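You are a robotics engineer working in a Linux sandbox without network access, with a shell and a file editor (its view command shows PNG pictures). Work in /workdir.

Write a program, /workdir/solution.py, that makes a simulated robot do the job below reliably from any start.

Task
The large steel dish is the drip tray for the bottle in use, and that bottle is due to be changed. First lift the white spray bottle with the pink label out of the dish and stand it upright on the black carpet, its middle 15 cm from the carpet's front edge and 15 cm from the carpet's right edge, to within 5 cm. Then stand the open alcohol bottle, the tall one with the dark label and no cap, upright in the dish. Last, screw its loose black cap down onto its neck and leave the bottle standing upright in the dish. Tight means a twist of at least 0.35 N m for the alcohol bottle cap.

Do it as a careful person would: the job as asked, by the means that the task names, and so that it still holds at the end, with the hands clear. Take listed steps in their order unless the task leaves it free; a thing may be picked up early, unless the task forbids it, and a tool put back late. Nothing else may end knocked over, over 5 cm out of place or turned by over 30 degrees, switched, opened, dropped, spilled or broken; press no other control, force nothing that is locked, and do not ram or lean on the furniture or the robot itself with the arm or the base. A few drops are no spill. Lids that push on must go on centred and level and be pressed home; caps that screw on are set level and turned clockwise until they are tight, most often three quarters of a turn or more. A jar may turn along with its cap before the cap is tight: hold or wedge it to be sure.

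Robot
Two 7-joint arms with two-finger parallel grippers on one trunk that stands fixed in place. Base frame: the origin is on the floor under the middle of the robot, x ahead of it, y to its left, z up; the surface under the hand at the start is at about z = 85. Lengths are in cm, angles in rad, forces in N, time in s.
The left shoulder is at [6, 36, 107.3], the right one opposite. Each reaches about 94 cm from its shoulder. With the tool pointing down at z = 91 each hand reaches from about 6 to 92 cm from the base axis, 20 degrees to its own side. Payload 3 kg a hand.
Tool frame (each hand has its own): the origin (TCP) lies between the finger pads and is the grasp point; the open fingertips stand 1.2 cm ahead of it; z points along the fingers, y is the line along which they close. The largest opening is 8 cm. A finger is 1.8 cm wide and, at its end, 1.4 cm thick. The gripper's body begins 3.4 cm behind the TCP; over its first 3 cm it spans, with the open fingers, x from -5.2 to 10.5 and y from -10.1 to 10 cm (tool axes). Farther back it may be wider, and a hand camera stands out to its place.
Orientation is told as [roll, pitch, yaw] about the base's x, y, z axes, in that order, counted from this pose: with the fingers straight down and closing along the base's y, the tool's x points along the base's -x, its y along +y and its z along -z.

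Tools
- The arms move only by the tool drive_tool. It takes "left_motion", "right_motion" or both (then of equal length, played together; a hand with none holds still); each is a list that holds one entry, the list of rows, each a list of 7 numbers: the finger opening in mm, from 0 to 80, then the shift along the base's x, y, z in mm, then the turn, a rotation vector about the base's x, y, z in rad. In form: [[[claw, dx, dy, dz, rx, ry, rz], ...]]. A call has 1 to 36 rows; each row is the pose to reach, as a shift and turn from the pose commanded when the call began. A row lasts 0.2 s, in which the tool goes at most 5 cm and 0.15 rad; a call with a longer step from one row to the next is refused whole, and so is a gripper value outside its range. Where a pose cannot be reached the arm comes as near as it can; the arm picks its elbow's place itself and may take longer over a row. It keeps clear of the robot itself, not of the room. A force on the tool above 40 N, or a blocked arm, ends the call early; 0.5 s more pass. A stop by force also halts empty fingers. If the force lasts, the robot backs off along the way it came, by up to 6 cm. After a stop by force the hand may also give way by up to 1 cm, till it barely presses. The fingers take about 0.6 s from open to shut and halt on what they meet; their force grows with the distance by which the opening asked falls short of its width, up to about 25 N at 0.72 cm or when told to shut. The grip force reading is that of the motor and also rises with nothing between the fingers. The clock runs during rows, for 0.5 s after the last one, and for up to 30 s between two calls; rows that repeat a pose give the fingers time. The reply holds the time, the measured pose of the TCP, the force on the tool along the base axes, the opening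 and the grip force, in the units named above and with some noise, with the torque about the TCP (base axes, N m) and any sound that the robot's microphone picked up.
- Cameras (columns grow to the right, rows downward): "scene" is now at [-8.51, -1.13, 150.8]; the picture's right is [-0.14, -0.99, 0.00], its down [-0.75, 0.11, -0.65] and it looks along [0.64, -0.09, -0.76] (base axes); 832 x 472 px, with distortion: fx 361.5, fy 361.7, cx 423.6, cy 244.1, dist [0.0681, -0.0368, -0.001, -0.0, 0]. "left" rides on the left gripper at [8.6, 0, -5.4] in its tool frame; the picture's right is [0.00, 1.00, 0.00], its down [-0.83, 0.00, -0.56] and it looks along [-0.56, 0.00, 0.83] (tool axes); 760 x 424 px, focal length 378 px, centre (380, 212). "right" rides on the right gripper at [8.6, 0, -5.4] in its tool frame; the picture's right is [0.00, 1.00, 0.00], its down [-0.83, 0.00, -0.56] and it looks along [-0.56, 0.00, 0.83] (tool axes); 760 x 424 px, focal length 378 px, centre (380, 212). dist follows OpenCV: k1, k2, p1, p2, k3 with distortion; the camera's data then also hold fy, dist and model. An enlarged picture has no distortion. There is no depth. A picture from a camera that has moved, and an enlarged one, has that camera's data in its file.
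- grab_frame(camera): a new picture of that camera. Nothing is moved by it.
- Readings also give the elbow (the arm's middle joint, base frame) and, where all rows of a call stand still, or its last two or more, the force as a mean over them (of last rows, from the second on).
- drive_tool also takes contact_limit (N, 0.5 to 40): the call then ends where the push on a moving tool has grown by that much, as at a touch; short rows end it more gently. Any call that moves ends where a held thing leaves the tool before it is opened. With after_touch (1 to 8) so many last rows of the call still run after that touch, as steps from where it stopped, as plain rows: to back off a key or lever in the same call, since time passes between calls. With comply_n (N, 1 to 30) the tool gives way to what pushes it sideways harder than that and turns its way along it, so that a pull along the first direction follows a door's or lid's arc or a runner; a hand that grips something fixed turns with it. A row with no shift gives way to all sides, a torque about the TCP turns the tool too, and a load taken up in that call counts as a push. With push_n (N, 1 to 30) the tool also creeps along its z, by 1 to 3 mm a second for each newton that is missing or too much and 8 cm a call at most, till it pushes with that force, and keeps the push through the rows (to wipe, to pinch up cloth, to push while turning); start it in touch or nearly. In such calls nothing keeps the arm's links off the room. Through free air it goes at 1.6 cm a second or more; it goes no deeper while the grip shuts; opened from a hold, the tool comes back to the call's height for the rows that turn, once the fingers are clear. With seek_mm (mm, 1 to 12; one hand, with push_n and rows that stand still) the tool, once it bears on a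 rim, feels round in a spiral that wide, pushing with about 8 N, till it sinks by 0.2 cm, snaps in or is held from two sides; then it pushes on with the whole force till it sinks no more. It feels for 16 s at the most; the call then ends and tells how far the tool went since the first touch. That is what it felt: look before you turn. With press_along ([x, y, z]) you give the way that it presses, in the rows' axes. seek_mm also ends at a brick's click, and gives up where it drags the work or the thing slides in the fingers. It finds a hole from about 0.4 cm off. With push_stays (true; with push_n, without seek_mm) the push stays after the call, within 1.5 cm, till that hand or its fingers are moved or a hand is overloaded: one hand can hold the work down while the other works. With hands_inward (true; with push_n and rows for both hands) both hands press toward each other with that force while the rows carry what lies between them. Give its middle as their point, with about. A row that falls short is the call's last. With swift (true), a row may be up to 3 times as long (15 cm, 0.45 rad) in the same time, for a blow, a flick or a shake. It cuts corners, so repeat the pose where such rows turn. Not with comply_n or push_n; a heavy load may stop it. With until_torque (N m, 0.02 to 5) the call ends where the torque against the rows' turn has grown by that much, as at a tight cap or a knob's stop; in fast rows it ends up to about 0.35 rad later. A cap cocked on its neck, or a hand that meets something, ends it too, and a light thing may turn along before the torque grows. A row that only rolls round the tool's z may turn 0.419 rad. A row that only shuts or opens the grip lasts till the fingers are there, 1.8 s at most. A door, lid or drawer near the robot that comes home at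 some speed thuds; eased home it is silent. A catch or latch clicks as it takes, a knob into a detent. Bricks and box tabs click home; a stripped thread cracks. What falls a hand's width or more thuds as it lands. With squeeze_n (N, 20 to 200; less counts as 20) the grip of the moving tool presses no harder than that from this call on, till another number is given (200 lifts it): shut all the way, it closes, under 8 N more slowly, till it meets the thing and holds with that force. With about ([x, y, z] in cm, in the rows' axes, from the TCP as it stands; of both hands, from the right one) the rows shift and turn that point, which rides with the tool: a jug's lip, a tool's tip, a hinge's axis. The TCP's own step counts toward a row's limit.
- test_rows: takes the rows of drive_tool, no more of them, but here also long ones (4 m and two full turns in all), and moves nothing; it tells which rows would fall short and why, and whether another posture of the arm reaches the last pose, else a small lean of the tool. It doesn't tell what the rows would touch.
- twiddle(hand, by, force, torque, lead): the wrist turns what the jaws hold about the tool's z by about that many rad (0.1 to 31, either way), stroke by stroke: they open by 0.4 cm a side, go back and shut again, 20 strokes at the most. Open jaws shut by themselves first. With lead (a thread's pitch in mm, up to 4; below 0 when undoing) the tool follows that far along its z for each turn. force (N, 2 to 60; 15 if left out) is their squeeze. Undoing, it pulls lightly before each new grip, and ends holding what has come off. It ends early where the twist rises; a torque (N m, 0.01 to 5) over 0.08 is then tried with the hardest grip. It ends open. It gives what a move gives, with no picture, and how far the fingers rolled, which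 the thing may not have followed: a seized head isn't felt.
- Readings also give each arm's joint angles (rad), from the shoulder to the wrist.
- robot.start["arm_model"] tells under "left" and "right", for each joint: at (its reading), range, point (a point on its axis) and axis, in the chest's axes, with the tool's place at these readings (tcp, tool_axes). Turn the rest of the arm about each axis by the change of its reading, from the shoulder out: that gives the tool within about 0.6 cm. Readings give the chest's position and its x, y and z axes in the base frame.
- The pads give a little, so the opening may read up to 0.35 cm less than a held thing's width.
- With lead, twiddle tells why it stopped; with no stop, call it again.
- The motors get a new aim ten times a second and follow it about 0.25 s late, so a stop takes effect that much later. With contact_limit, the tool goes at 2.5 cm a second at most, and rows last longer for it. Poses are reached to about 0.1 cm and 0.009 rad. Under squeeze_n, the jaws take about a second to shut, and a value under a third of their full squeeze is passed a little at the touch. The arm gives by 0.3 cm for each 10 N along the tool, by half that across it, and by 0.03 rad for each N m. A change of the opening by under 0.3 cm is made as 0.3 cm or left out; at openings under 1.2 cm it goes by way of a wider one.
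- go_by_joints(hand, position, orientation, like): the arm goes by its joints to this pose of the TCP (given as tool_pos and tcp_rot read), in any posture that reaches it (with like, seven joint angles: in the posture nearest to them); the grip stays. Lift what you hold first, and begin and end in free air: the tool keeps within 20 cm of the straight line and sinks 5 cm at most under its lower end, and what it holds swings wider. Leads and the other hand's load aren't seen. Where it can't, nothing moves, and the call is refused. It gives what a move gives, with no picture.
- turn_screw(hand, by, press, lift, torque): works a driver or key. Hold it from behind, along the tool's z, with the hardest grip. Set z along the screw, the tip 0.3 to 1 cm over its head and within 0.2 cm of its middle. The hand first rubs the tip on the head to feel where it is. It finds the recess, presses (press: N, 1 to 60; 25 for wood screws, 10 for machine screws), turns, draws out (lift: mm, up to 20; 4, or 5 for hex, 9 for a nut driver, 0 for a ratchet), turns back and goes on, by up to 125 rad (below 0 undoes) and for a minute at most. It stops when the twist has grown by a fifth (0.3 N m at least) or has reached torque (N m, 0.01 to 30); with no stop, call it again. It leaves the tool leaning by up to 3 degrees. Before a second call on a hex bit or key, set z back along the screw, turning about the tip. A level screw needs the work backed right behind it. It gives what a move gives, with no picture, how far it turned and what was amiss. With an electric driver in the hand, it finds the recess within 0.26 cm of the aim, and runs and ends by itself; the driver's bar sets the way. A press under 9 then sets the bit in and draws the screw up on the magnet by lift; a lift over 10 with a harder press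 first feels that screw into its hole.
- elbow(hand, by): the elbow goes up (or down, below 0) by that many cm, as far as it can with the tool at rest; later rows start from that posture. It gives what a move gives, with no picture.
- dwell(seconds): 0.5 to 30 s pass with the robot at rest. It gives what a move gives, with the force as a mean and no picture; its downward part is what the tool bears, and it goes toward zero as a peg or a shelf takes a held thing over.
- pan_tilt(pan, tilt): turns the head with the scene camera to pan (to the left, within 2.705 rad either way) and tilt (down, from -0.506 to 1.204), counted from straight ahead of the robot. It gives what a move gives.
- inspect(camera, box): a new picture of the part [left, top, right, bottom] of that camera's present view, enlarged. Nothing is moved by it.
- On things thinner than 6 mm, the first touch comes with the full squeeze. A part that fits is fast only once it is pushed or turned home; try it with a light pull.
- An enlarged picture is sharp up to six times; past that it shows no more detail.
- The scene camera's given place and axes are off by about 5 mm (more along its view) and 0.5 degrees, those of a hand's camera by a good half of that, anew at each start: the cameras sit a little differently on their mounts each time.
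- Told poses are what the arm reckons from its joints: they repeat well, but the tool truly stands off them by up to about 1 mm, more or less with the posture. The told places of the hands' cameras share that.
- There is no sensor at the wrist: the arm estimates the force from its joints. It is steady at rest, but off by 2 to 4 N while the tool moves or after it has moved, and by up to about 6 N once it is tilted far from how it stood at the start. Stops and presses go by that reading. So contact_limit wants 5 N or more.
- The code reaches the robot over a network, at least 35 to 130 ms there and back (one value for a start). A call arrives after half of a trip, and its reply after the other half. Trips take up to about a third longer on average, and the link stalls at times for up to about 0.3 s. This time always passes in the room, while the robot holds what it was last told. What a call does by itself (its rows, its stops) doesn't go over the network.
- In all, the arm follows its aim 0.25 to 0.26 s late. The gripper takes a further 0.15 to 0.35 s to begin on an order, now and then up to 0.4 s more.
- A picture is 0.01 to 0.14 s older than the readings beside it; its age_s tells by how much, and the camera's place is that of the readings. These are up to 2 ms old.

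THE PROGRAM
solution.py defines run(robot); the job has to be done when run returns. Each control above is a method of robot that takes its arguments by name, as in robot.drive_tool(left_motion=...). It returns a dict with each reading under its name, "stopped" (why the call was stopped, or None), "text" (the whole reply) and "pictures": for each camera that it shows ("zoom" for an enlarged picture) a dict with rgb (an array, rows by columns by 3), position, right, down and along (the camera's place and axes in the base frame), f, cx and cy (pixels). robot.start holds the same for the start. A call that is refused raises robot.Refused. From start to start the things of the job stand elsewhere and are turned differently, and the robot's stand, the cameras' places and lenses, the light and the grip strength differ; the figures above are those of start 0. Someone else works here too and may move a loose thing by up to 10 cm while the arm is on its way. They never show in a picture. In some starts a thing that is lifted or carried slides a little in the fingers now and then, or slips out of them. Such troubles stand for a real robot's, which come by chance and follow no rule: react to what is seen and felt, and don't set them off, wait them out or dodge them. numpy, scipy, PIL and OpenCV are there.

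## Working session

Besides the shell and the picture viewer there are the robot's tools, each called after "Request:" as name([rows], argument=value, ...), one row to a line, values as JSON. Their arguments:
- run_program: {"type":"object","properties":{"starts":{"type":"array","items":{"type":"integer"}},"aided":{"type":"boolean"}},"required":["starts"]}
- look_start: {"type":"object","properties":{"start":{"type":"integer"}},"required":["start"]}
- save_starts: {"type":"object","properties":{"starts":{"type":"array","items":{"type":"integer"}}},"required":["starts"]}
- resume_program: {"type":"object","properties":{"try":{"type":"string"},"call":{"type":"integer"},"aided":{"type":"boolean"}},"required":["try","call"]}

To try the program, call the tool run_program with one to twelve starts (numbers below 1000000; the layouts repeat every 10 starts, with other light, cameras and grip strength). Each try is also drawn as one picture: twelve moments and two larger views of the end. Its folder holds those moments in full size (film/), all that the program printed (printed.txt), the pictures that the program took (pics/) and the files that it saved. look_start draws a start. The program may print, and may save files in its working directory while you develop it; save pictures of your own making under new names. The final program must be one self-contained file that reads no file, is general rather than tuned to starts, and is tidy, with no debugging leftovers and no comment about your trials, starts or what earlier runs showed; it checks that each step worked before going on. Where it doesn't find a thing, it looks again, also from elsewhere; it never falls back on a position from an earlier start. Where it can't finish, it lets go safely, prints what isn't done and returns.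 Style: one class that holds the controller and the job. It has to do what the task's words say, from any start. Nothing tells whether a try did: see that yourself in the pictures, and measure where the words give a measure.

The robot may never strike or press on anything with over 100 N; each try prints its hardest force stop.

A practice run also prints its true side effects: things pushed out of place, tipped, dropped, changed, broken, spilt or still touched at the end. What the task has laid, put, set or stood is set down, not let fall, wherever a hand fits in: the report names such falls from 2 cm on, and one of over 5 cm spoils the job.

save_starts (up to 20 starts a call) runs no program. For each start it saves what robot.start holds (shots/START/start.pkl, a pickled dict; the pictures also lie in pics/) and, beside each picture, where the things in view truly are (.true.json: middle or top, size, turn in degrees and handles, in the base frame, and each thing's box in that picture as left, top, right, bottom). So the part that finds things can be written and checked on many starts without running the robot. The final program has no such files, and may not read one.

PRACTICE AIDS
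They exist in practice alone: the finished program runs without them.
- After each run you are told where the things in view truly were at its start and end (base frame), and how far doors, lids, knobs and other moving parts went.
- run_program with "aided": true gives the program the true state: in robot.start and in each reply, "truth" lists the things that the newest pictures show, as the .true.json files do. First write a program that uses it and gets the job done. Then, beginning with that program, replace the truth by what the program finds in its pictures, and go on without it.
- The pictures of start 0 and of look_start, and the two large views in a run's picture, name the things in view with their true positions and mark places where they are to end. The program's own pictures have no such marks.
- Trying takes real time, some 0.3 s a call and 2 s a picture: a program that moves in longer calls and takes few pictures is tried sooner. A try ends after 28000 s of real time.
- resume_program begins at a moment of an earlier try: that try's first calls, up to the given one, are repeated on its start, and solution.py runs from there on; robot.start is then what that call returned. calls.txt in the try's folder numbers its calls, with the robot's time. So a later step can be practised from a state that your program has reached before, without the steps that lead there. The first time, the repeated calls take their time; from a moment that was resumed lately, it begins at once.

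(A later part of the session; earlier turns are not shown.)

```bash
cd /workdir; cat dev/main.py | sed -n 420,860p
```

```text
        """Looks at things again and tells whether they all still stand where they were."""
        before = [self.place[name] for name in names]
        for name in names:
            self.find(name)
        return all(np.linalg.norm(self.place[name] - place) < 1.8 for name, place in zip(names, before))

    # ---------------------------------------------------------------- the bottles

    def goal(self, name):
        if name == SPRAY:
            return self.place['carpet'] + self.axes['carpet'] @ [15, 15, 0]
        return np.r_[self.place['dish'][:2], DISH_FLOOR]

    def off_goal(self, name):
        return np.linalg.norm((self.place[name] - self.goal(name))[:2])

    def skew(self, name, heading):
        """How far a bottle's flat faces are turned from a heading."""
        return (self.heading_of(self.axes[name][:, 0]) - heading + 45) % 90 - 45 if name == ALCOHOL else 0.0

    def crowding(self, name, poses):
        """A cost for the level hand coming close to the other bottle at some poses (x, y, heading)."""
        poses = np.asarray(poses)
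        other = self.place[ALCOHOL if name == SPRAY else SPRAY]
        turned = np.exp(1j * np.radians(poses[:, 2:])) * (HAND_PLAN[:, 0] + 1j * HAND_PLAN[:, 1])
        centres = poses[:, :1] + 1j * poses[:, 1:2] + turned
        room = (np.abs(centres - complex(*other[:2])) - HAND_PLAN[:, 2] - 3).min(1)
        return 20 * np.mean(np.maximum(3.5 - room, 0) ** 2)

    def best_heading(self, name, place, wanted, square=True, failed=(), most=138):
        """The heading in which the level hand best comes to a place and leaves it."""
        def cost(heading):
            poses = [np.r_[(place - back * self.toward(heading))[:2], heading] for back in np.linspace(0, FAR, 5)]
            return (((heading - wanted) / 12) ** 2 + square * abs(self.skew(name, heading))
                    + self.crowding(name, poses) + 100 * any(abs(heading - other) < 10 for other in failed))
        return min(range(92, most + 1), key=cost)

    def route(self, name, goal):
        """Short steps (x, y, heading) that take the held bottle to a goal and keep off the other bottle."""
        heading = self.heading_of(self.pose('right')[1][:, 2])
        wanted = 92 if name == SPRAY else np.clip(112 - self.skew(name, heading), 94, 135)
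        start = np.r_[self.place[name][:2], heading]
        end = np.r_[goal[:2], self.best_heading(name, goal, wanted, square=False)]
        low, high = np.minimum(start, end), np.maximum(start, end)
        bends = [(start + end) / 2] + [np.array(bend) for bend in itertools.product(
            np.arange(low[0] - 6, high[0] + 7, 3), np.arange(low[1] - 9, high[1] + 1, 3), np.linspace(low[2], high[2], 3))]

        def cost(bend):
            length = np.linalg.norm((bend - start)[:2]) + np.linalg.norm((end - bend)[:2])
            return length + self.crowding(name, np.r_[np.linspace(start, bend, 12), np.linspace(bend, end, 12)])

        bend = min(bends, key=cost)
        steps = []
        for a, b in ((start, bend), (bend, end)):
            steps += list(np.linspace(a, b, int(np.linalg.norm((b - a) * [1, 1, 0.2]) / 4.2) + 2)[1:])
        return steps

    def close_in(self, name, height, tool):
        """Brings the open right hand round a bottle, by way of a stop where it sees the bottle straight ahead."""
        for _ in range(4):
            if not self.track(name, 'right', reach=4):
                break
            grip = self.place[name] + height * UP
            if self.is_at('right', grip - NEAR * tool[:, 2], tool):
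                self.align_scene_camera(name)
                return self.creep('right', grip, tool)
            if not self.creep('right', grip - NEAR * tool[:, 2], tool):
                break
        return False

    def grasp(self, name, height, most=138):
        """Takes a bottle from the side, in a heading up to "most", looking at it again at each stage of the way."""
        failed = []
        for _ in range(8):
            heading = self.best_heading(name, self.place[name], 120, failed=failed, most=most)
            tool = self.aim(heading, 90)
            outside = self.place[name] + (height + 1) * UP - FAR * tool[:, 2]
            if np.linalg.norm(self.pose('right')[0] - outside) > 5:
                above = np.r_[outside[:2], ABOVE_ALL]
                if not self.fly('right', above, tool):
                    failed.append(heading)
                    continue
                if not (self.stays(SPRAY, ALCOHOL) and self.fly('right', above, tool)):
                    continue
            if self.creep('right', outside, tool) and self.close_in(name, height, tool):
                self.jaws('right', 0)
                if 4.1 < self.gap('right') < 6.0:
                    self.take_hold('right', name)
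                    self.align_scene_camera(name)
                    return
                self.release('right', 80)
            self.creep('right', np.r_[outside[:2], self.pose('right')[0][2]])
            if self.stays(name):
                failed.append(heading)
        raise RuntimeError(f'the {name} could not be grasped')

    def take_hold(self, hand, name):
        """Notes that a hand has a thing, which the pads have pushed to the middle between them."""
        tcp, tool = self.pose(hand)
        self.holding[hand] = name
        self.place[name] = self.place[name] - tool[:, 1] * (tool[:, 1] @ (self.place[name] - tcp))
        self.note_hold(hand)

    def note_hold(self, hand):
        """Remembers how the held thing sits in the tool's frame."""
        (tcp, tool), name = self.pose(hand), self.holding[hand]
        self.in_hand[hand] = tool.T @ (self.place[name] - tcp), tool.T @ self.axes[name]

    def follow_hold(self, hand):
        """Moves the held thing's place along with the tool."""
        (tcp, tool), (offset, axes), name = self.pose(hand), self.in_hand[hand], self.holding[hand]
        self.place[name], self.axes[name] = tcp + tool @ offset, tool @ axes

    def watch_bottle(self, name):
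        """Measures how the bottle sits in the fingers, as it may have slid; tells whether it was seen there."""
        self.follow_hold('right')
        tcp, tool = self.pose('right')
        if name == ALCOHOL:
            skew, most = self.skew(name, self.heading_of(tool[:, 2])), SKEW_PER_CM * max(self.gap('right') - 4.56, 0)
            self.axes[name] = self.turn(UP, np.clip(skew, -most, most) - skew) @ self.axes[name]
        foot = self.place[name] - 2.5 * UP
        place, axes, score = self.fit(self.look('scene', foot + 11 * UP), name, foot, self.axes[name], (4.0, 1.6),
                                      np.array([UP, tool[:, 2]]), np.arange(-21, 22, 3), tool[:, 1], tcp[2] - foot[2])
        if score > SEEN['held']:
            self.place[name], self.axes[name] = place, axes
        self.note_hold('right')
        return score > SEEN['held']

    def lost_bottle(self):
        return self.gap('right') < 1.2

    def lean(self, name):
        return np.degrees(np.arccos(min(self.axes[name][2, 2], 1.0)))

    def sits_badly(self, name):
        return self.pose('right')[0][2] - self.place[name][2] > HIGHEST_GRIP or self.lean(name) > 6

    def from_dish(self, place):
        return np.linalg.norm(place[:2] - self.place['dish'][:2])

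    def free_to_stand(self, place):
        """Whether a bottle would stand flat there, clear of the dish's rim and the carpet's edge."""
        levels = self.ground(place + self.ring(0, 3.2, 3.2, 12)[0])
        return self.from_dish(place) < 2 or (self.from_dish(place) > 11.5 and np.ptp(levels) == 0)

    def place_held(self, name, foot, tool):
        """Brings the held bottle's foot to a place, with the tool turned as given."""
        return self.creep('right', foot - tool @ self.in_hand['right'][0], tool)

    def carry(self, name, goal):
        """Carries the held bottle over a goal, or only to a free spot if it needs a new grip; tells which."""
        steps = self.route(name, goal)
        for _ in range(3 * len(steps) + 5):
            if self.lost_bottle():
                return False
            spare = 1.5 if self.watch_bottle(name) else 4.5
            foot, tool = self.place[name], self.pose('right')[1]
            if not steps or (self.sits_badly(name) and self.free_to_stand(foot)):
                return not steps
            by_dish = min(self.from_dish(foot), self.from_dish(steps[0])) < 11.5
            height = spare + (DISH_RIM if by_dish else CARPET)
            if foot[2] < height - 0.6:
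                self.place_held(name, np.r_[foot[:2], height], tool)
            elif self.place_held(name, np.r_[steps[0][:2], height], self.aim(steps[0][2], 90)):
                steps.pop(0)
        return False

    def set_down(self, name):
        """Lowers the held bottle until it stands."""
        foot, tool = self.place[name], self.pose('right')[1]
        if self.lean(name) > 4 and not self.lost_bottle():
            about = np.cross(self.axes[name][:, 2], UP)
            upright = self.turn(about / np.linalg.norm(about), min(self.lean(name), 12))
            self.place_held(name, np.r_[foot[:2], max(foot[2], self.ground(foot) + 1.5)], upright @ tool)
            self.follow_hold('right')
        touches = 0
        for _ in range(4):
            if self.lost_bottle():
                return
            touched = self.touch_down('right', max(self.place[name][2] - self.ground(foot), 0) + 1.5, 0.2)
            touches = touches + 1 if touched else 0
            self.watch_bottle(name)
            if touches > 1 or (touched and self.place[name][2] < self.ground(foot) + 1.2):
                return
        raise RuntimeError(f'the {name} does not come to stand')

    def let_go(self):
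        """Opens the right hand by degrees, sees that no finger takes the bottle along, and draws back."""
        name, (tcp, tool) = self.holding['right'], self.pose('right')
        for nudge in (4, -4, 0):
            self.release('right', 80)
            caught = name == ALCOHOL and self.track(name) and abs((self.place[name] - tcp) @ tool[:, 1]) > 0.8
            if not (caught and nudge):
                break
            self.jaws('right', 0)
            self.creep('right', tcp, self.turn(UP, nudge) @ tool)
        self.holding['right'] = None
        heading = self.heading_of(tool[:, 2])
        self.creep('right', tcp - FAR * self.toward(heading) + UP, self.aim(heading, 90))

    def stand(self, name, tolerance):
        """Brings a bottle to its goal and sees it standing there."""
        self.done.discard(name)
        self.find(name)
        for _ in range(8):
            self.find('dish')
            if self.off_goal(name) < tolerance:
                self.done.add(name)
                return
            self.grasp(name, CARRY_GRIP)
            if name == SPRAY:
                self.find(ALCOHOL)
            home = self.place[name]
            if self.carry(name, self.goal(name)) and name == ALCOHOL:
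                if not self.track('dish'):
                    self.carry(name, home)
                elif self.off_goal(name) > 0.6:
                    self.carry(name, self.goal(name))
            self.set_down(name)
            self.let_go()
            if not self.track(name, 'right'):
                self.find(name)
        raise RuntimeError(f'the {name} does not stay at its place')

    # ---------------------------------------------------------------- the cap

    def see_neck(self):
        """Where the left camera sees the top of the held bottle's neck, or None."""
        guess = self.place[ALCOHOL] + NECK_HEIGHT * UP
        place, _, score = self.fit(self.look('left'), 'neck', guess, self.axes[ALCOHOL], 0.9, turns=np.arange(-8, 9, 4))
        return place if score > SEEN['neck'] else None

    def measure_neck(self):
        """Sees the neck from three sides, which gives both its middle and what error the left camera has left."""
        above = self.place[ALCOHOL] + (NECK_HEIGHT + LOOK_DOWN) * UP
        self.fly('left', above, self.aim(95, 0))
        terms, sights = [], []
        for heading in (5, 95, 180, 140, 50):
            self.move('left', above, self.aim(heading, 0))
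            neck = self.see_neck()
            if neck is not None:
                terms.append(np.c_[np.eye(2), self.pose('left')[1][:2, :2]])
                sights.append(neck[:2])
            if len(sights) == 3:
                break
        if len(sights) < 2:
            raise RuntimeError('the neck of the alcohol bottle is not to be seen')
        solved = np.linalg.lstsq(np.vstack(terms), np.hstack(sights), rcond=None)[0]
        self.place[ALCOHOL] = np.r_[solved[:2], DISH_FLOOR]
        self.camera_error['left'] += np.r_[solved[2:], 0]

    def take_cap(self):
        """Picks the cap up from above, looking at it again on the way down."""
        tool = self.aim(180, 0)
        for _ in range(6):
            self.find('cap')
            self.fly('left', np.r_[self.place['cap'][:2], ABOVE_ALL], tool)
            if not self.track('cap', 'left'):
                continue
            self.opening['left'] = 55.0
            arrived = True
            for height in (CAP_HEIGHT + LOOK_DOWN, CAP_GRIP + 3):
                arrived = arrived and self.creep('left', self.place['cap'] + height * UP, tool)
                before = self.place['cap']
                arrived = arrived and self.track('cap', 'left')
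            if arrived and np.linalg.norm(self.place['cap'] - before) < 0.25:
                self.place['cap'] = before
            if arrived and self.creep('left', self.place['cap'] + CAP_GRIP * UP, tool):
                self.jaws('left', 0)
                if abs(self.gap('left') - 3.25) < 0.3:
                    self.take_hold('left', 'cap')
                    self.cap_home = self.place['cap']
                    return
            self.leave_cap()
        raise RuntimeError('the cap could not be picked up')

    def leave_cap(self):
        """Opens the left hand and rises from the cap."""
        self.release('left', 55)
        self.holding['left'] = None
        self.opening['left'] = 80.0
        self.move('left', np.r_[self.pose('left')[0][:2], ABOVE_ALL])

    def watch_cap(self):
        """Measures how far the cap has slid in the fingers; tells whether they still have it."""
        self.follow_hold('left')
        if abs(self.gap('left') - 3.25) > 0.3:
            return False
        place, _, _ = self.fit(self.look('left'), 'cap', self.place['cap'] - 0.6 * UP, self.axes['cap'], 0.9, UP[None])
        if self.place['cap'][2] - place[2] > 0.25:
            self.place['cap'] = place
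            self.note_hold('left')
        return True

    def put_cap_back(self):
        """Returns a cap that sits badly in the fingers to the bench, for a new grip."""
        if self.gap('left') > 1:
            self.fly('left', np.r_[self.cap_home[:2], ABOVE_ALL - 2], self.aim(180, 0))
            self.move('left', self.cap_home + (CAP_GRIP + 2.5) * UP)
            self.touch_down('left', 2.6, 0.15)
        self.leave_cap()

    def bring_cap(self):
        """Lifts the cap and brings it over the neck; tells whether it came along well."""
        above = self.place[ALCOHOL] + (NECK_HEIGHT + LOOK_DOWN) * UP
        start = self.pose('left')[0]
        for place in (start + 4 * UP, np.r_[start[:2], above[2]], above):
            self.move('left', place, self.aim(180, 0))
            if not self.watch_cap():
                return False
        return True

    def seat_cap(self):
        """Lowers the cap over the neck; where it lands on the rim, it tries again close by."""
        neck, tool = self.place[ALCOHOL] + NECK_HEIGHT * UP, self.aim(180, 0)
        offsets = [np.zeros(3)] + [radius * self.toward(angle) for radius, step in ((0.15, 60), (0.3, 30))
                                   for angle in range(0, 360, step)]
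        for offset in offsets:
            hover = neck + offset + 0.5 * UP - tool @ self.in_hand['left'][0]
            self.creep('left', hover, tool)
            if np.linalg.norm(self.pose('left')[0] - hover) > 0.04:
                self.creep('left', hover, tool)
            self.touch_down('left', 2.2, 0.1)
            self.follow_hold('left')
            if self.gap('left') < 2.9:
                return False
            if self.place['cap'][2] < neck[2] - 0.7:
                return True
            self.move('left', self.pose('left')[0] + 0.6 * UP)
        return False

    def cap_resists(self):
        """Tries the cap with a slow clockwise twist; tells whether both wrists feel enough of it."""
        def moments():
            return np.array([self.state['left_moment'][2], -self.state['right_moment'][2]])

        tcp, tool = self.pose('left')
        self.move('left', tcp, self.turn(UP, 30) @ tool)
        slack = moments()
        self.jaws('left', 0)
        for _ in range(12):
            self.drive('left', np.ones(4), twist=-0.018 * UP)
            twist = (moments() - slack).min()
            if twist > PROOF_TORQUE:
                break
        self.drive('left', np.ones(2), twist=0.02 * UP)
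        self.release('left', 45)
        return twist > PROOF_TORQUE

    def tighten_cap(self):
        """Turns the seated cap clockwise and tells whether it ran down its thread and is tight."""
        self.jaws('left', 42)
        self.holding['left'] = None
        grip = np.r_[self.pose('left')[0][:2], self.place['cap'][2] + CAP_GRIP]
        if not self.is_at('left', grip, self.aim(180, 0)):
            self.creep('left', grip)
        turned = 0.0
        for by in (6.0, 2.0, 2.0):
            reply = self.call('twiddle', hand='left', by=by, force=20, torque=CAP_TORQUE, lead=3.5)
            self.opening['left'] = 10 * self.gap('left')
            turned += abs(reply['fingers rolled'])
            if 'twist' in (reply['stopped'] or '') and self.cap_resists():
                return turned > 2.5
        return False

    def take_cap_off(self):
        """Unscrews a cap that went on crooked and lifts it off the neck."""
        self.call('twiddle', hand='left', by=-6.0, force=30, lead=-3.5)
        self.jaws('left', 0)
        if not self.creep('left', self.pose('left')[0] + 3 * UP):
            raise RuntimeError('the cap neither runs down tight nor comes off')
        self.holding['left'] = 'cap'

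    def cap_bottle(self):
        """Holds the alcohol bottle in the dish with the right hand and screws the cap on with the left."""
        self.grasp(ALCOHOL, HOLD_GRIP, most=126)
        self.measure_neck()
        for _ in range(5):
            self.take_cap()
            if self.bring_cap() and self.seat_cap():
                if self.tighten_cap():
                    self.done.add('cap')
                    return
                self.take_cap_off()
            self.put_cap_back()
        raise RuntimeError('the cap does not go on')

    # ---------------------------------------------------------------- the job

    def prepare(self):
        self.call('pan_tilt', pan=-0.1, tilt=0.85)
        self.rest_left()
        self.fly('right', (48, -35, 125), self.aim(150, 0))
        self.align_hand_camera('left')
        self.align_hand_camera('right')
        for name in ('carpet', 'dish', SPRAY, ALCOHOL):
            self.find(name)

    def clear_hands(self):
        """Sets down whatever is held and takes both hands away."""
        if self.holding['left']:
            self.put_cap_back()
        elif self.pose('left')[0][2] < ABOVE_ALL - 3:
            self.leave_cap()
        self.rest_left()
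        name = self.holding['right']
        if name:
            self.follow_hold('right')
            if self.place[name][2] > self.ground(self.place[name]) + 0.3:
                self.touch_down('right', 7, 0.2)
            self.let_go()
        self.rest_right()

    def change_bottle(self):
        """The three steps, and then a last look at both bottles with the hands out of the way."""
        self.prepare()
        self.stand(SPRAY, 2.5)
        self.stand(ALCOHOL, 1.6)
        self.cap_bottle()
        self.clear_hands()
        self.stand(SPRAY, 3.5)
        self.stand(ALCOHOL, 2.2)

    def work(self):
        for part in (self.change_bottle, self.clear_hands):
            try:
                part()
            except (RuntimeError, self.robot.Refused) as trouble:
                print(f'Stopped: {trouble}.')
        steps = {SPRAY: 'standing the spray bottle on the carpet', ALCOHOL: 'standing the alcohol bottle in the dish',
                 'cap': 'screwing its cap tight'}
        to_do = [words for step, words in steps.items() if step not in self.done]
        print('Not done: ' + '; '.join(to_do) + '.' if to_do else 'Done.')


def run(robot):
    BottleChange(robot).work()
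```

```bash
cd /workdir; cat dev/mon.py; echo ------; cat dev/e4.py; ls runs | tail -30
```

```text
# ======== practice monitor
import sys, traceback, time as _time
np.set_printoptions(precision=2, suppress=True, linewidth=220)
TRUE = {SPRAY: 'glue activator bottle', ALCOHOL: 'alcohol bottle', 'cap': 'alcohol bottle cap', 'dish': 'parts dish'}
class Watched(BottleChange):
    def __init__(s, robot):
        super().__init__(robot); s.f = open('diag.txt', 'w'); s.n = 0; s.T = {}; s.last = {}; s.depth = 0; s.events = []
    def log(s, *a): print(s.n, ' ' * s.depth, *a, file=s.f, flush=True)
    def event(s, *a): s.log('!!', *a); s.events.append(' '.join(str(x) for x in (s.n,) + a))
    def foot(s, name):
        t = s.T.get(TRUE[name])
        if t is None: return None
        c = np.array(t.get('centre', t.get('top')), float)
        return c - UP * {SPRAY: 9.25, ALCOHOL: 9.2, 'cap': 0.85, 'dish': 1.4}[name]
    def call(s, control, **k):
        r = super().call(control, **k); s.n += 1
        if control not in ('grab_frame', 'inspect'):
            h = 'left' if 'left_motion' in k or k.get('hand') == 'left' else 'right'
            s.log('.', control, h, 't', r.get('t'), s.pose(h)[0], 'gap', s.gap(h), 'F', r.get(h + '_ft_force'), 'M', s.state['left_moment'][2], s.state['right_moment'][2], 'q', np.array(s.state[h + '_joint angles']).round(1))
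        for l in r['text'].split('\n'):
            if not l.startswith(('t:', 'left_', 'right_', 'chest', 'head', 'taken', 'stops so far', 'left joints', 'right joints')) and 'times; it' not in l:
                s.log('   >', l[:200])
                if not any(w in l for w in ('changed by as much', 'fingers rolled', 'strokes', 'rose to the torque')): s.events.append(f'{s.n} {l[:110]}')
        for t in r.get('truth') or []:
            s.T[t['name']] = t
            if t['name'] not in TRUE.values() and 'button' not in t['name'] and 'lead' not in t['name'] and sum(u['name'] == t['name'] for u in r['truth']) == 1:
                c = np.array(t.get('centre', t.get('top')), float); o = s.last.get(t['name'])
                if o is not None and np.linalg.norm(o - c) > 2: s.event('OTHER', t['name'], o, c)
                s.last[t['name']] = c
            for name in TRUE:
                if TRUE[name] != t['name']: continue
                c = s.foot(name); h = next((h for h in s.holding if s.holding[h] == name), None)
                if h: p, R = s.pose(h); c = R.T @ (c - p)
                v = (h, c, t.get('tilt') or 0); o = s.last.get(name)
                if o and o[0] == h and (np.linalg.norm(o[1] - c) > 0.35 or abs(o[2] - v[2]) > 2):
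                    s.event('CHANGE', name, h, (c - o[1]).round(1), 'tilt', v[2], 'z', s.foot(name)[2].round(1)); s.last[name] = v
                elif not o or o[0] != h: s.last[name] = v
        return r
    def fit(s, view, name, *a, **k):
        t0 = _time.process_time(); out = super().fit(view, name, *a, **k); true = None
        if name in TRUE: true = s.foot(name)
        if name == 'neck' and s.foot(ALCOHOL) is not None: true = s.foot(ALCOHOL) + NECK_HEIGHT * UP
        s.log('fit', name, out[0], 'yaw', round(s.heading_of(out[1][:, 0])), 'lean', round(np.degrees(np.arccos(min(1, abs(out[1][2, 2])))), 1), 'score', round(out[2], 2),
              *(() if true is None else ('err', out[0] - true)), 'cpu', round(_time.process_time() - t0, 1))
        return out
def _wrap(name):
    def f(s, *a, **k):
        s.log('[', name, *[x for x in a if isinstance(x, (str, float))]); s.depth += 1
        try: out = getattr(BottleChange, name)(s, *a, **k)
        finally: s.depth -= 1
        s.log(']', name, out if name != 'route' else np.array(out).round(0).tolist(), *((s.camera_error,) if name.startswith(('align', 'measure')) else ()))
        if name in ('grasp', 'take_cap', 'put_cap_back', 'take_cap_off'): s.events.append(f'{s.n} {name} {a[:1]}')
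        return out
    setattr(Watched, name, f)
for _n in ('find', 'grasp', 'carry', 'route', 'set_down', 'stand', 'measure_neck', 'take_cap', 'watch_cap', 'cap_resists', 'take_cap_off', 'let_go', 'put_cap_back', 'seat_cap', 'tighten_cap', 'clear_hands', 'align_hand_camera', 'align_scene_camera'): _wrap(_n)
def run(robot):
    w = Watched(robot)
    try: w.work()
    except Exception: s = traceback.format_exc(); w.log(s); print(s[-600:])
    open('events.txt', 'w').write('\n'.join(w.events) + f'\n{w.n} calls t={w.state["t"]}\n')
------
class Moved(Watched):
    rng = None
    def stand(s, name, tolerance):
        if name == ALCOHOL and s.rng is None: s.shove()
        super().stand(name, tolerance)
    def shove(s):
        s.clear_hands(); s.find(ALCOHOL)
        rng = np.random.default_rng(int(abs(s.robot.start['pictures']['scene']['rgb'].sum())))
        old = dict(s.place)
        for _ in range(200):
            a = rng.choice([180, 180, 135, 225, 0, 45, 315, 90, 270]) + rng.uniform(-15, 15); g = old[ALCOHOL] + 10 * s.toward(a)
            if s.from_dish(g) > 11.6 and np.linalg.norm(g[:2] - old['dish'][:2] - [0, 35]) > 8 and s.free_to_stand(g): break
        s.event('move alcohol', int(a), g)
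        s.grasp(ALCOHOL, CARRY_GRIP); s.carry(ALCOHOL, g); s.set_down(ALCOHOL); s.let_go(); s.clear_hands()
        s.place[ALCOHOL] = old[ALCOHOL]; s.rng = rng; s.event('job')
    def cap_bottle(s):
        s.clear_hands(); s.take_cap(); old = s.cap_home
        a = s.rng.choice([180, 180, 135, 225, 0, 45, 315, 90, 270]) + s.rng.uniform(-15, 15); s.cap_home = old + 10 * s.toward(a)
        s.event('move cap', int(a), s.cap_home); s.put_cap_back(); s.rest_left(); s.place['cap'] = old; s.event('job')
        super().cap_bottle()
def run(robot):
    w = Moved(robot)
    try: w.work()
    except Exception: s = traceback.format_exc(); w.log(s); print(s[-600:])
    open('events.txt', 'w').write('\n'.join(w.events) + f'\n{w.n} calls t={w.state["t"]}\n')
015_start26
015_start27
016_start10
016_start22
016_start23
016_start25
016_start26
016_start27
017_start21
018_start12
018_start21
018_start25
019_start30
019_start31
019_start32
019_start33
019_start34
019_start35
019_start36
019_start37
019_start38
019_start39
020_start40
020_start41
020_start42
020_start43
020_start45
020_start47
020_start48
020_start49
```

```bash
cd /workdir; cp dev/main.py solution.py; sed -n '/measure_neck/,$p' runs/020_start41/diag.txt | cut -c1-190 | head -170
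```

```text
167  [ measure_neck
168   . drive_tool left t 275.0 [ 35.26 -25.28 112.97] gap 7.99 F [2.7, 0.5, 0.9] M 0.03 0.25 q [ 1.   0.4  0.2  1.4 -0.1  1.4 -0.3]
169   . drive_tool left t 279.6 [ 35.25 -25.36 112.98] gap 7.99 F [1.9, -1.0, -0.5] M 0.06 0.27 q [ 0.8  0.4  0.4  1.4 -0.2  1.4 -1.8]
170   fit neck [ 35.05 -25.28 104.8 ] yaw 19 lean 0.0 score 0.71 err [-0.15 -0.08  0.  ] cpu 0.1
171   . drive_tool left t 284.3 [ 35.24 -25.33 113.  ] gap 7.99 F [2.7, -1.2, -1.7] M -0.05 0.28 q [ 0.9  0.4  0.2  1.4 -0.1  1.4 -0.3]
172   fit neck [ 35.12 -25.31 104.8 ] yaw 22 lean 0.0 score 0.63 err [-0.08 -0.11  0.  ] cpu 0.1
173   . drive_tool left t 288.8 [ 35.3  -25.32 112.98] gap 7.99 F [1.8, -0.3, -2.6] M 0.0 0.32 q [ 1.1  0.4  0.   1.4 -0.   1.4  1.1]
174   fit neck [ 35.2  -25.23 104.8 ] yaw 20 lean 0.0 score 0.65 err [-0.   -0.03  0.  ] cpu 0.1
174  ] measure_neck None {'left': array([-0.08, -0.06, -0.04]), 'right': array([0.35, 0.15, 0.08]), 'scene': array([ 0.16, -0.69,  0.  ])}
174  [ take_cap
174   [ find cap
175    fit cap [33.95 11.32 85.  ] yaw 0 lean 0.0 score 0.08 err [8.85 0.82 0.05] cpu 0.1
177    fit cap [25.15 10.89 85.  ] yaw 0 lean 0.0 score 0.8 err [0.05 0.39 0.05] cpu 0.1
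177   ] find None
178   . drive_tool left t 293.9 [ 25.05  10.9  115.  ] gap 7.99 F [2.7, -0.9, -1.5] M 0.04 0.48 q [ 1.  -0.8 -0.1  2.6 -0.1  1.4  1. ]
179   fit cap [24.97 10.43 85.  ] yaw 0 lean 0.0 score 0.87 err [-0.13 -0.07  0.05] cpu 0.1
180   . drive_tool left t 302.7 [25.05 10.49 94.93] gap 5.48 F [3.3, -1.6, -0.2] M 0.13 0.35 q [ 1.  -0.5 -0.1  2.9 -0.1  0.7  1. ]
181   fit cap [25.03 10.48 85.  ] yaw 0 lean 0.0 score 0.89 err [-0.07 -0.02  0.05] cpu 0.1
182   . drive_tool left t 305.6 [24.99 10.46 89.44] gap 5.48 F [2.2, -2.2, -1.1] M 0.14 0.37 q [ 1.  -0.3 -0.1  3.  -0.1  0.5  1. ]
183   fit cap [25.04 10.45 85.  ] yaw 0 lean 0.0 score 0.86 err [-0.06 -0.05  0.05] cpu 0.1
184   . drive_tool left t 307.6 [24.99 10.43 86.47] gap 5.48 F [3.0, -0.4, -0.8] M 0.1 0.37 q [ 1.  -0.2 -0.1  3.  -0.1  0.4  1. ]
185   . drive_tool left t 309.3 [24.99 10.44 86.47] gap 3.19 F [3.0, -0.4, -0.9] M 0.07 0.38 q [ 1.  -0.2 -0.1  3.  -0.1  0.4  1. ]
185  ] take_cap None
186  . drive_tool left t 310.3 [25.03 10.45 90.43] gap 3.19 F [1.8, -1.3, -1.2] M 0.0 0.3 q [ 1.  -0.4 -0.1  3.  -0.1  0.6  1. ]
186  [ watch_cap
187   fit cap [25.06 10.45 88.95] yaw 0 lean 0.6 score 0.69 err [-0.04 -0.05 -0.  ] cpu 0.1
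187  ] watch_cap True
188  . drive_tool left t 313.4 [ 24.98  10.46 113.04] gap 3.19 F [2.5, 0.6, -2.4] M 0.05 0.31 q [ 1.  -0.8 -0.1  2.6 -0.1  1.3  1. ]
188  [ watch_cap
189   fit cap [ 25.01  10.46 111.58] yaw 0 lean 0.6 score 0.54 err [-0.09 -0.04  0.03] cpu 0.1
189  ] watch_cap True
190  . drive_tool left t 317.9 [ 35.14 -25.26 112.97] gap 3.19 F [1.7, -1.4, -1.2] M 0.08 0.34 q [ 1.1  0.4  0.   1.4 -0.   1.4  1.1]
190  [ watch_cap
191   fit cap [ 35.18 -25.26 111.54] yaw 1 lean 0.1 score 0.61 err [-0.12 -0.06  0.09] cpu 0.1
191  ] watch_cap True
191  [ seat_cap
192   . drive_tool left t 321.1 [ 35.02 -25.27 106.78] gap 3.19 F [3.1, -1.0, 0.4] M 0.12 0.32 q [ 1.1  0.4  0.   1.5 -0.   1.2  1.1]
193   . drive_tool left t 322.1 [ 35.12 -25.29 106.79] gap 3.19 F [3.1, -1.2, 0.5] M 0.14 0.32 q [ 1.1  0.4  0.   1.5 -0.   1.2  1.1]
194   . drive_tool left t 326.8 [ 35.07 -25.24 105.21] gap 3.19 F [1.9, -0.3, 0.1] M 0.13 0.3 q [ 1.1  0.4  0.   1.5 -0.   1.2  1.1]
194      > stopped in row 21 (left hand): the force on the tool changed by as much as was asked; the commanded pose now lies on the row's line, as far along as the tool got
194  ] seat_cap True
194  [ tighten_cap
195   . drive_tool left t 328.3 [ 35.06 -25.24 105.21] gap 4.19 F [2.0, -1.2, 0.2] M 0.1 0.35 q [ 1.1  0.4  0.   1.5 -0.   1.2  1.1]
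196   . twiddle left t 364.7 [ 34.9  -25.24 104.98] gap 4.91 F [1.1, -1.1, 0.9] M 0.05 0.36 q [ 0.8  0.4  0.4  1.6 -0.2  1.2 -1.1]
196      > fingers rolled: 4.922
196      > strokes: 5
196      > stopped: the twist at the wrist rose to the torque asked for
196   !! CHANGE alcohol bottle right [ 0.  -0.   0.1] tilt 4 z 86.5
196   [ cap_resists
197    . drive_tool left t 366.7 [ 34.87 -25.21 105.02] gap 4.91 F [3.1, -2.4, -3.5] M 0.07 0.36 q [ 0.8  0.4  0.4  1.6 -0.2  1.2 -0.6]
198    . drive_tool left t 368.4 [ 34.83 -25.19 105.01] gap 3.24 F [2.6, -2.0, -2.9] M 0.06 0.34 q [ 0.8  0.4  0.4  1.6 -0.2  1.2 -0.6]
199    . drive_tool left t 369.8 [ 34.83 -25.19 105.01] gap 3.24 F [2.8, -2.1, -1.6] M 0.32 0.1 q [ 0.8  0.4  0.4  1.6 -0.2  1.2 -0.6]
200    . drive_tool left t 371.1 [ 34.83 -25.18 105.01] gap 3.24 F [2.9, -1.6, -0.6] M 0.49 -0.16 q [ 0.8  0.4  0.4  1.6 -0.2  1.2 -0.6]
201    . drive_tool left t 372.5 [ 34.83 -25.18 105.01] gap 3.24 F [2.1, -2.7, -1.1] M 0.49 -0.18 q [ 0.8  0.4  0.4  1.6 -0.2  1.2 -0.6]
202    . drive_tool left t 373.8 [ 34.85 -25.17 105.01] gap 3.24 F [2.9, -3.3, -1.8] M 0.39 -0.14 q [ 0.8  0.4  0.4  1.6 -0.2  1.2 -0.6]
203    . drive_tool left t 375.2 [ 34.86 -25.16 105.  ] gap 3.24 F [2.8, -0.2, -0.2] M 0.38 -0.2 q [ 0.8  0.4  0.4  1.6 -0.2  1.2 -0.6]
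204    . drive_tool left t 376.5 [ 34.87 -25.19 105.01] gap 3.21 F [2.7, -1.3, 0.3] M 0.44 -0.2 q [ 0.8  0.4  0.4  1.6 -0.2  1.2 -0.6]
205    . drive_tool left t 377.9 [ 34.88 -25.18 105.01] gap 3.21 F [1.5, -1.8, -0.7] M 0.31 -0.04 q [ 0.8  0.4  0.4  1.6 -0.2  1.2 -0.7]
206    . drive_tool left t 379.2 [ 34.87 -25.17 105.01] gap 3.21 F [0.1, -1.7, -0.7] M 0.38 -0.04 q [ 0.8  0.4  0.4  1.6 -0.2  1.2 -0.7]
207    . drive_tool left t 380.6 [ 34.86 -25.17 105.02] gap 3.21 F [0.4, -2.6, 0.4] M 0.47 0.13 q [ 0.8  0.4  0.4  1.6 -0.2  1.2 -0.7]
208    . drive_tool left t 381.9 [ 34.87 -25.16 105.02] gap 3.21 F [2.3, -1.8, -0.5] M 0.54 0.02 q [ 0.8  0.4  0.4  1.6 -0.2  1.2 -0.7]
209    . drive_tool left t 383.3 [ 34.87 -25.15 105.01] gap 3.19 F [2.3, -1.4, -0.8] M 0.59 0.01 q [ 0.8  0.4  0.4  1.6 -0.2  1.2 -0.7]
210    . drive_tool left t 384.6 [ 34.87 -25.18 105.01] gap 3.19 F [3.4, 0.7, -0.9] M 0.59 -0.08 q [ 0.8  0.4  0.4  1.6 -0.2  1.2 -0.8]
211    . drive_tool left t 385.6 [ 34.88 -25.18 105.01] gap 3.19 F [3.1, -0.5, -0.5] M 0.39 0.05 q [ 0.8  0.4  0.4  1.6 -0.2  1.2 -0.7]
212    . drive_tool left t 387.4 [ 34.86 -25.18 104.92] gap 3.32 F [1.3, -1.1, -2.2] M 0.08 0.39 q [ 0.8  0.4  0.4  1.6 -0.2  1.2 -0.8]
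213    . drive_tool left t 388.8 [ 34.86 -25.18 104.92] gap 3.62 F [2.4, -1.4, -1.8] M 0.09 0.43 q [ 0.8  0.4  0.4  1.6 -0.2  1.2 -0.8]
214    . drive_tool left t 390.1 [ 34.85 -25.18 104.92] gap 3.92 F [2.4, -1.4, -1.8] M 0.07 0.44 q [ 0.8  0.4  0.4  1.6 -0.2  1.2 -0.8]
215    . drive_tool left t 391.5 [ 34.85 -25.18 104.92] gap 4.32 F [2.4, -1.4, -1.9] M 0.09 0.45 q [ 0.8  0.4  0.4  1.6 -0.2  1.2 -0.8]
216    . drive_tool left t 392.8 [ 34.86 -25.2  104.99] gap 4.62 F [3.3, -1.5, -0.8] M 0.05 0.44 q [ 0.8  0.4  0.4  1.6 -0.2  1.2 -0.8]
216   ] cap_resists False
217   . twiddle left t 409.1 [ 34.71 -25.09 105.04] gap 4.91 F [3.5, -0.2, 0.0] M 0.1 0.31 q [ 0.7  0.5  0.6  1.6 -0.3  1.2 -1.9]
217      > fingers rolled: 1.047
217      > strokes: 3
217      > stopped: the twist at the wrist rose to the torque asked for
217   !! CHANGE alcohol bottle right [-0.   0.   0.1] tilt 1 z 86.4
217   !! CHANGE cap None [ 0.3 -0.6 -0.1] tilt 1 z 103.4
217   [ cap_resists
218    . drive_tool left t 411.0 [ 34.66 -25.11 105.06] gap 4.91 F [2.0, -1.5, -0.8] M 0.1 0.41 q [ 0.7  0.4  0.5  1.6 -0.2  1.2 -1.4]
219    . drive_tool left t 412.8 [ 34.7  -25.18 105.09] gap 3.24 F [2.4, -1.4, 1.9] M 0.13 0.36 q [ 0.7  0.5  0.5  1.6 -0.2  1.2 -1.4]
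220    . drive_tool left t 414.1 [ 34.74 -25.12 105.08] gap 3.24 F [2.3, -3.0, -0.3] M 0.3 0.18 q [ 0.7  0.4  0.5  1.6 -0.2  1.2 -1.4]
221    . drive_tool left t 415.5 [ 34.75 -25.13 105.07] gap 3.24 F [3.5, -2.9, 3.1] M 0.57 -0.01 q [ 0.7  0.4  0.5  1.6 -0.2  1.2 -1.5]
222    . drive_tool left t 416.8 [ 34.76 -25.14 105.07] gap 3.24 F [1.7, -2.2, 1.2] M 0.65 -0.06 q [ 0.7  0.4  0.5  1.6 -0.2  1.2 -1.5]
223    . drive_tool left t 418.2 [ 34.78 -25.14 105.06] gap 3.21 F [2.6, -1.1, 1.2] M 0.61 -0.08 q [ 0.7  0.4  0.5  1.6 -0.2  1.2 -1.5]
224    . drive_tool left t 419.5 [ 34.79 -25.15 105.07] gap 3.21 F [3.1, -1.0, -0.2] M 0.6 -0.11 q [ 0.7  0.5  0.5  1.6 -0.2  1.2 -1.5]
225    . drive_tool left t 420.9 [ 34.77 -25.16 105.06] gap 3.21 F [4.0, -3.1, -1.8] M 0.54 -0.1 q [ 0.7  0.5  0.5  1.6 -0.2  1.2 -1.5]
226    . drive_tool left t 422.2 [ 34.76 -25.16 105.07] gap 3.21 F [3.7, -2.1, -1.3] M 0.52 -0.07 q [ 0.7  0.5  0.5  1.6 -0.2  1.2 -1.5]
227    . drive_tool left t 423.6 [ 34.76 -25.16 105.07] gap 3.21 F [2.5, -2.1, -0.3] M 0.56 -0.08 q [ 0.7  0.5  0.5  1.6 -0.2  1.2 -1.6]
228    . drive_tool left t 424.9 [ 34.75 -25.16 105.07] gap 3.21 F [3.7, 0.0, 0.8] M 0.5 -0.06 q [ 0.7  0.5  0.5  1.6 -0.2  1.2 -1.6]
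229    . drive_tool left t 426.3 [ 34.74 -25.16 105.07] gap 3.21 F [2.8, 0.2, -0.3] M 0.49 -0.08 q [ 0.7  0.5  0.5  1.6 -0.2  1.2 -1.6]
230    . drive_tool left t 427.6 [ 34.74 -25.15 105.06] gap 3.21 F [2.2, 0.3, -1.3] M 0.59 -0.21 q [ 0.7  0.5  0.5  1.6 -0.2  1.2 -1.6]
231    . drive_tool left t 429.0 [ 34.73 -25.15 105.06] gap 3.19 F [1.0, -1.3, 3.3] M 0.6 -0.3 q [ 0.7  0.5  0.5  1.6 -0.2  1.2 -1.6]
232    . drive_tool left t 429.9 [ 34.72 -25.15 105.07] gap 3.19 F [1.4, -0.1, 1.2] M 0.31 0.06 q [ 0.7  0.5  0.5  1.6 -0.2  1.2 -1.6]
233    . drive_tool left t 431.8 [ 34.73 -25.17 105.07] gap 3.29 F [2.6, -0.3, -0.3] M 0.0 0.38 q [ 0.7  0.5  0.5  1.6 -0.2  1.2 -1.6]
234    . drive_tool left t 433.1 [ 34.72 -25.17 105.07] gap 3.59 F [2.6, -0.8, -0.3] M -0.02 0.39 q [ 0.7  0.5  0.5  1.6 -0.2  1.2 -1.6]
235    . drive_tool left t 434.5 [ 34.73 -25.17 105.07] gap 3.89 F [2.6, -0.8, -0.3] M 0.0 0.39 q [ 0.7  0.5  0.5  1.6 -0.2  1.2 -1.6]
236    . drive_tool left t 435.9 [ 34.72 -25.17 105.07] gap 4.29 F [2.6, -0.8, -0.3] M -0.01 0.38 q [ 0.7  0.5  0.5  1.6 -0.2  1.2 -1.6]
237    . drive_tool left t 437.2 [ 34.72 -25.17 105.07] gap 4.59 F [2.6, -0.8, -0.2] M 0.0 0.37 q [ 0.7  0.5  0.5  1.6 -0.2  1.2 -1.6]
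237   ] cap_resists False
238   . twiddle left t 466.1 [ 34.67 -24.49 105.33] gap 5.0 F [3.0, -2.1, -0.7] M -0.01 0.32 q [ 0.5  0.5  0.8  1.6 -0.4  1.2 -3. ]
238      > fingers rolled: 2.007
238      > strokes: 4
238   !! CHANGE alcohol bottle right [ 0.1 -0.  -0.1] tilt 5 z 86.5
238   !! CHANGE cap None [ 0.2 -0.8  0.1] tilt 5 z 103.6
238  ] tighten_cap False
238  [ take_cap_off
239   . twiddle left t 481.3 [ 34.52 -24.31 105.26] gap 0.0 F [1.1, -1.1, -0.1] M 0.04 0.22 q [ 0.5  0.5  0.7  1.6 -0.4  1.2 -2.6]
239      > fingers rolled: -0.367
239      > strokes: 1
239      > stopped: the grip shut on nothing
239   !! CHANGE alcohol bottle right [0.1 0.  0. ] tilt 10 z 86.6
239   !! CHANGE cap None [ 0.4 -0.6  0. ] tilt 10 z 103.6
240   . drive_tool left t 482.6 [ 34.52 -24.31 105.26] gap 0.0 F [1.1, -1.1, -0.2] M 0.03 0.23 q [ 0.5  0.5  0.7  1.6 -0.4  1.2 -2.6]
241   . drive_tool left t 484.4 [ 34.55 -24.33 108.23] gap 0.0 F [3.0, -1.8, -1.1] M 0.11 0.22 q [ 0.5  0.5  0.8  1.5 -0.3  1.3 -2.6]
241  ] take_cap_off None
241  [ put_cap_back
242   . drive_tool left t 485.8 [ 34.54 -24.33 108.21] gap 0.0 F [3.0, -1.8, -1.2] M 0.12 0.22 q [ 0.5  0.5  0.8  1.5 -0.3  1.3 -2.6]
243   . drive_tool left t 487.5 [ 34.54 -24.32 108.21] gap 0.41 F [3.0, -1.8, -1.1] M 0.11 0.23 q [ 0.5  0.5  0.8  1.5 -0.3  1.3 -2.6]
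244   . drive_tool left t 488.9 [ 34.54 -24.32 108.21] gap 0.59 F [2.9, -1.8, -1.1] M 0.1 0.22 q [ 0.5  0.5  0.8  1.5 -0.3  1.3 -2.6]
245   . drive_tool left t 490.4 [ 34.54 -24.32 108.21] gap 1.11 F [3.0, -1.8, -1.2] M 0.1 0.22 q [ 0.5  0.5  0.8  1.5 -0.3  1.3 -2.6]
246   . drive_tool left t 492.4 [ 34.54 -24.32 108.21] gap 5.48 F [3.0, -1.8, -1.2] M 0.1 0.24 q [ 0.5  0.5  0.8  1.5 -0.3  1.3 -2.6]
247   . drive_tool left t 493.7 [ 34.51 -24.27 115.  ] gap 7.99 F [2.8, -0.1, -1.3] M -0.03 0.29 q [ 0.5  0.5  0.8  1.4 -0.3  1.4 -2.6]
247  ] put_cap_back None
247  [ take_cap
247   [ find cap
248    fit cap [ 33.14 -27.21  86.4 ] yaw 0 lean 0.0 score 0.19 err [ -2.66  -0.71 -17.15] cpu 0.1
250    fit cap [25.89 16.72 85.  ] yaw 0 lean 0.0 score 0.1 err [ -9.91  43.22 -18.55] cpu 0.1
251    fit cap [ 61.52 -48.68  85.  ] yaw 0 lean 0.0 score 0.18 err [ 25.72 -22.18 -18.55] cpu 0.2
252    fit cap [71.53 40.8  85.6 ] yaw 0 lean 0.0 score 0.19 err [ 35.73  67.3  -17.95] cpu 0.1
253    fit cap [ 79.41 -40.55  85.  ] yaw 0 lean 0.0 score 0.27 err [ 43.61 -14.05 -18.55] cpu 0.1
254    . drive_tool left t 500.3 [ 34.54 -24.33 115.02] gap 7.99 F [2.8, 0.6, -0.6] M 0.03 0.29 q [ 0.7  0.4  0.5  1.4 -0.2  1.4 -0.9]
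255    . drive_tool left t 506.6 [ 47.92  30.   125.01] gap 7.99 F [2.3, -3.2, -0.5] M 0.04 0.27 q [ 0.1 -0.4  0.   2.   0.   1.5  0.1]
257    fit cap [35.52 26.67 85.  ] yaw 0 lean 0.0 score 0.14 err [ -0.28  53.17 -18.55] cpu 0.1
258    fit cap [28.81 17.86 85.  ] yaw 0 lean 0.0 score 0.1 err [ -6.99  44.36 -18.55] cpu 0.1
259    fit cap [71.42 40.8  85.6 ] yaw 0 lean 0.0 score 0.19 err [ 35.62  67.3  -17.95] cpu 0.2
260    fit cap [ 57.54 -44.9   85.  ] yaw 0 lean 0.0 score 0.17 err [ 21.74 -18.4  -18.55] cpu 0.1
261    . drive_tool left t 512.2 [ 40.12  31.98 124.94] gap 7.99 F [4.4, -1.5, 0.9] M 0.02 0.25 q [ 0.4 -0.7 -0.2  2.2 -0.1  1.6 -1.3]
263    fit cap [ 46.   -43.72  85.  ] yaw 0 lean 0.0 score 0.21 err [ 10.2  -17.22 -18.55] cpu 0.1
264    fit cap [ 49.   -16.56  85.6 ] yaw 0 lean 0.0 score 0.28 err [ 13.2    9.94 -17.95] cpu 0.1
265    fit cap [ 37.19 -18.16  86.4 ] yaw 0 lean 0.0 score 0.21 err [  1.39   8.34 -17.15] cpu 0.1
266    fit cap [ 29.9  -25.31  86.4 ] yaw 0 lean 0.0 score 0.27 err [ -5.9    1.19 -17.15] cpu 0.1
267    . drive_tool left t 515.8 [ 31.91  28.08 121.98] gap 7.99 F [3.4, 0.0, 0.4] M -0.03 0.33 q [ 0.2 -0.9  0.1  2.4  0.1  1.6 -0.5]
269    fit cap [71.76 38.34 85.6 ] yaw 0 lean 0.0 score 0.35 err [ 35.96  64.84 -17.95] cpu 0.1
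270    fit cap [71.73 38.48 85.6 ] yaw 0 lean 0.0 score 0.27 err [ 35.93  64.98 -17.95] cpu 0.1
271    fit cap [43.31 39.15 85.  ] yaw 0 lean 0.0 score 0.02 err [  7.51  65.65 -18.55] cpu 0.1
272    fit cap [47.42 32.2  85.  ] yaw 0 lean 0.0 score 0.22 err [ 11.62  58.7  -18.55] cpu 0.1
273    . drive_tool left t 519.1 [ 48.06  29.99 125.05] gap 7.99 F [1.7, -1.3, -0.9] M -0.02 0.39 q [-0.1 -0.4  0.1  2.   0.1  1.5  0.1]
275    fit cap [35.54 26.7  85.  ] yaw 0 lean 0.0 score 0.13 err [ -0.26  53.2  -18.55] cpu 0.1
276    fit cap [26.3  19.75 85.  ] yaw 0 lean 0.0 score 0.1 err [ -9.5   46.25 -18.55] cpu 0.1
277    fit cap [72.62 36.38 85.6 ] yaw 0 lean 0.0 score 0.19 err [ 36.82  62.88 -17.95] cpu 0.1
278    fit cap [ 57.61 -44.87  85.  ] yaw 0 lean 0.0 score 0.19 err [ 21.81 -18.37 -18.55] cpu 0.1
278  [ clear_hands
278   [ let_go
279    . drive_tool right t 522.0 [ 35.27 -25.37  95.41] gap 4.64 F [2.2, 4.4, 3.0] M -0.04 0.38 q [-0.2  0.2 -0.1  2.6  1.   1.8  0.3]
279    !! CHANGE alcohol bottle right [-0.2 -0.1  1.5] tilt 0 z 86.4
279    !! CHANGE cap None [-1.2  2.7 -0.1] tilt 0 z 103.4
280    . drive_tool right t 523.3 [ 35.27 -25.37  95.41] gap 4.94 F [1.8, 4.3, 3.0] M -0.03 0.38 q [-0.2  0.2 -0.1  2.6  1.   1.8  0.3]
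281    . drive_tool right t 524.7 [ 35.27 -25.37  95.41] gap 5.24 F [1.8, 4.4, 3.0] M -0.02 0.38 q [-0.2  0.2 -0.1  2.6  1.   1.8  0.3]
282    . drive_tool right t 526.0 [ 35.27 -25.37  95.41] gap 5.64 F [1.8, 4.4, 3.0] M -0.04 0.37 q [-0.2  0.2 -0.1  2.6  1.   1.8  0.3]
283    . drive_tool right t 527.8 [ 35.27 -25.37  95.41] gap 7.94 F [1.8, 4.4, 3.1] M -0.03 0.38 q [-0.2  0.2 -0.1  2.6  1.   1.8  0.3]
284    fit alcohol bottle [ 34.71 -23.98  86.4 ] yaw 27 lean 0.0 score 0.49 err [ 0.11 -0.08  0.  ] cpu 0.4
285    . drive_tool right t 533.2 [ 39.18 -35.69  96.36] gap 7.94 F [0.3, 4.4, 2.0] M -0.03 0.29 q [-0.3  0.3 -0.2  2.3  0.8  2.   0.3]
285   ] let_go None
286   . drive_tool right t 535.8 [ 39.1  -35.66 114.99] gap 7.94 F [1.0, 4.8, 0.9] M -0.01 0.31 q [-0.3 -0.1 -0.2  2.3  0.9  2.2  0.7]
287   . drive_tool right t 537.5 [ 50.04 -38.01 118.05] gap 7.94 F [-0.4, 3.9, 2.2] M 0.08 0.25 q [-0.3  0.3 -0.2  1.7  0.9  2.5  0.8]
287  ] clear_hands None
```

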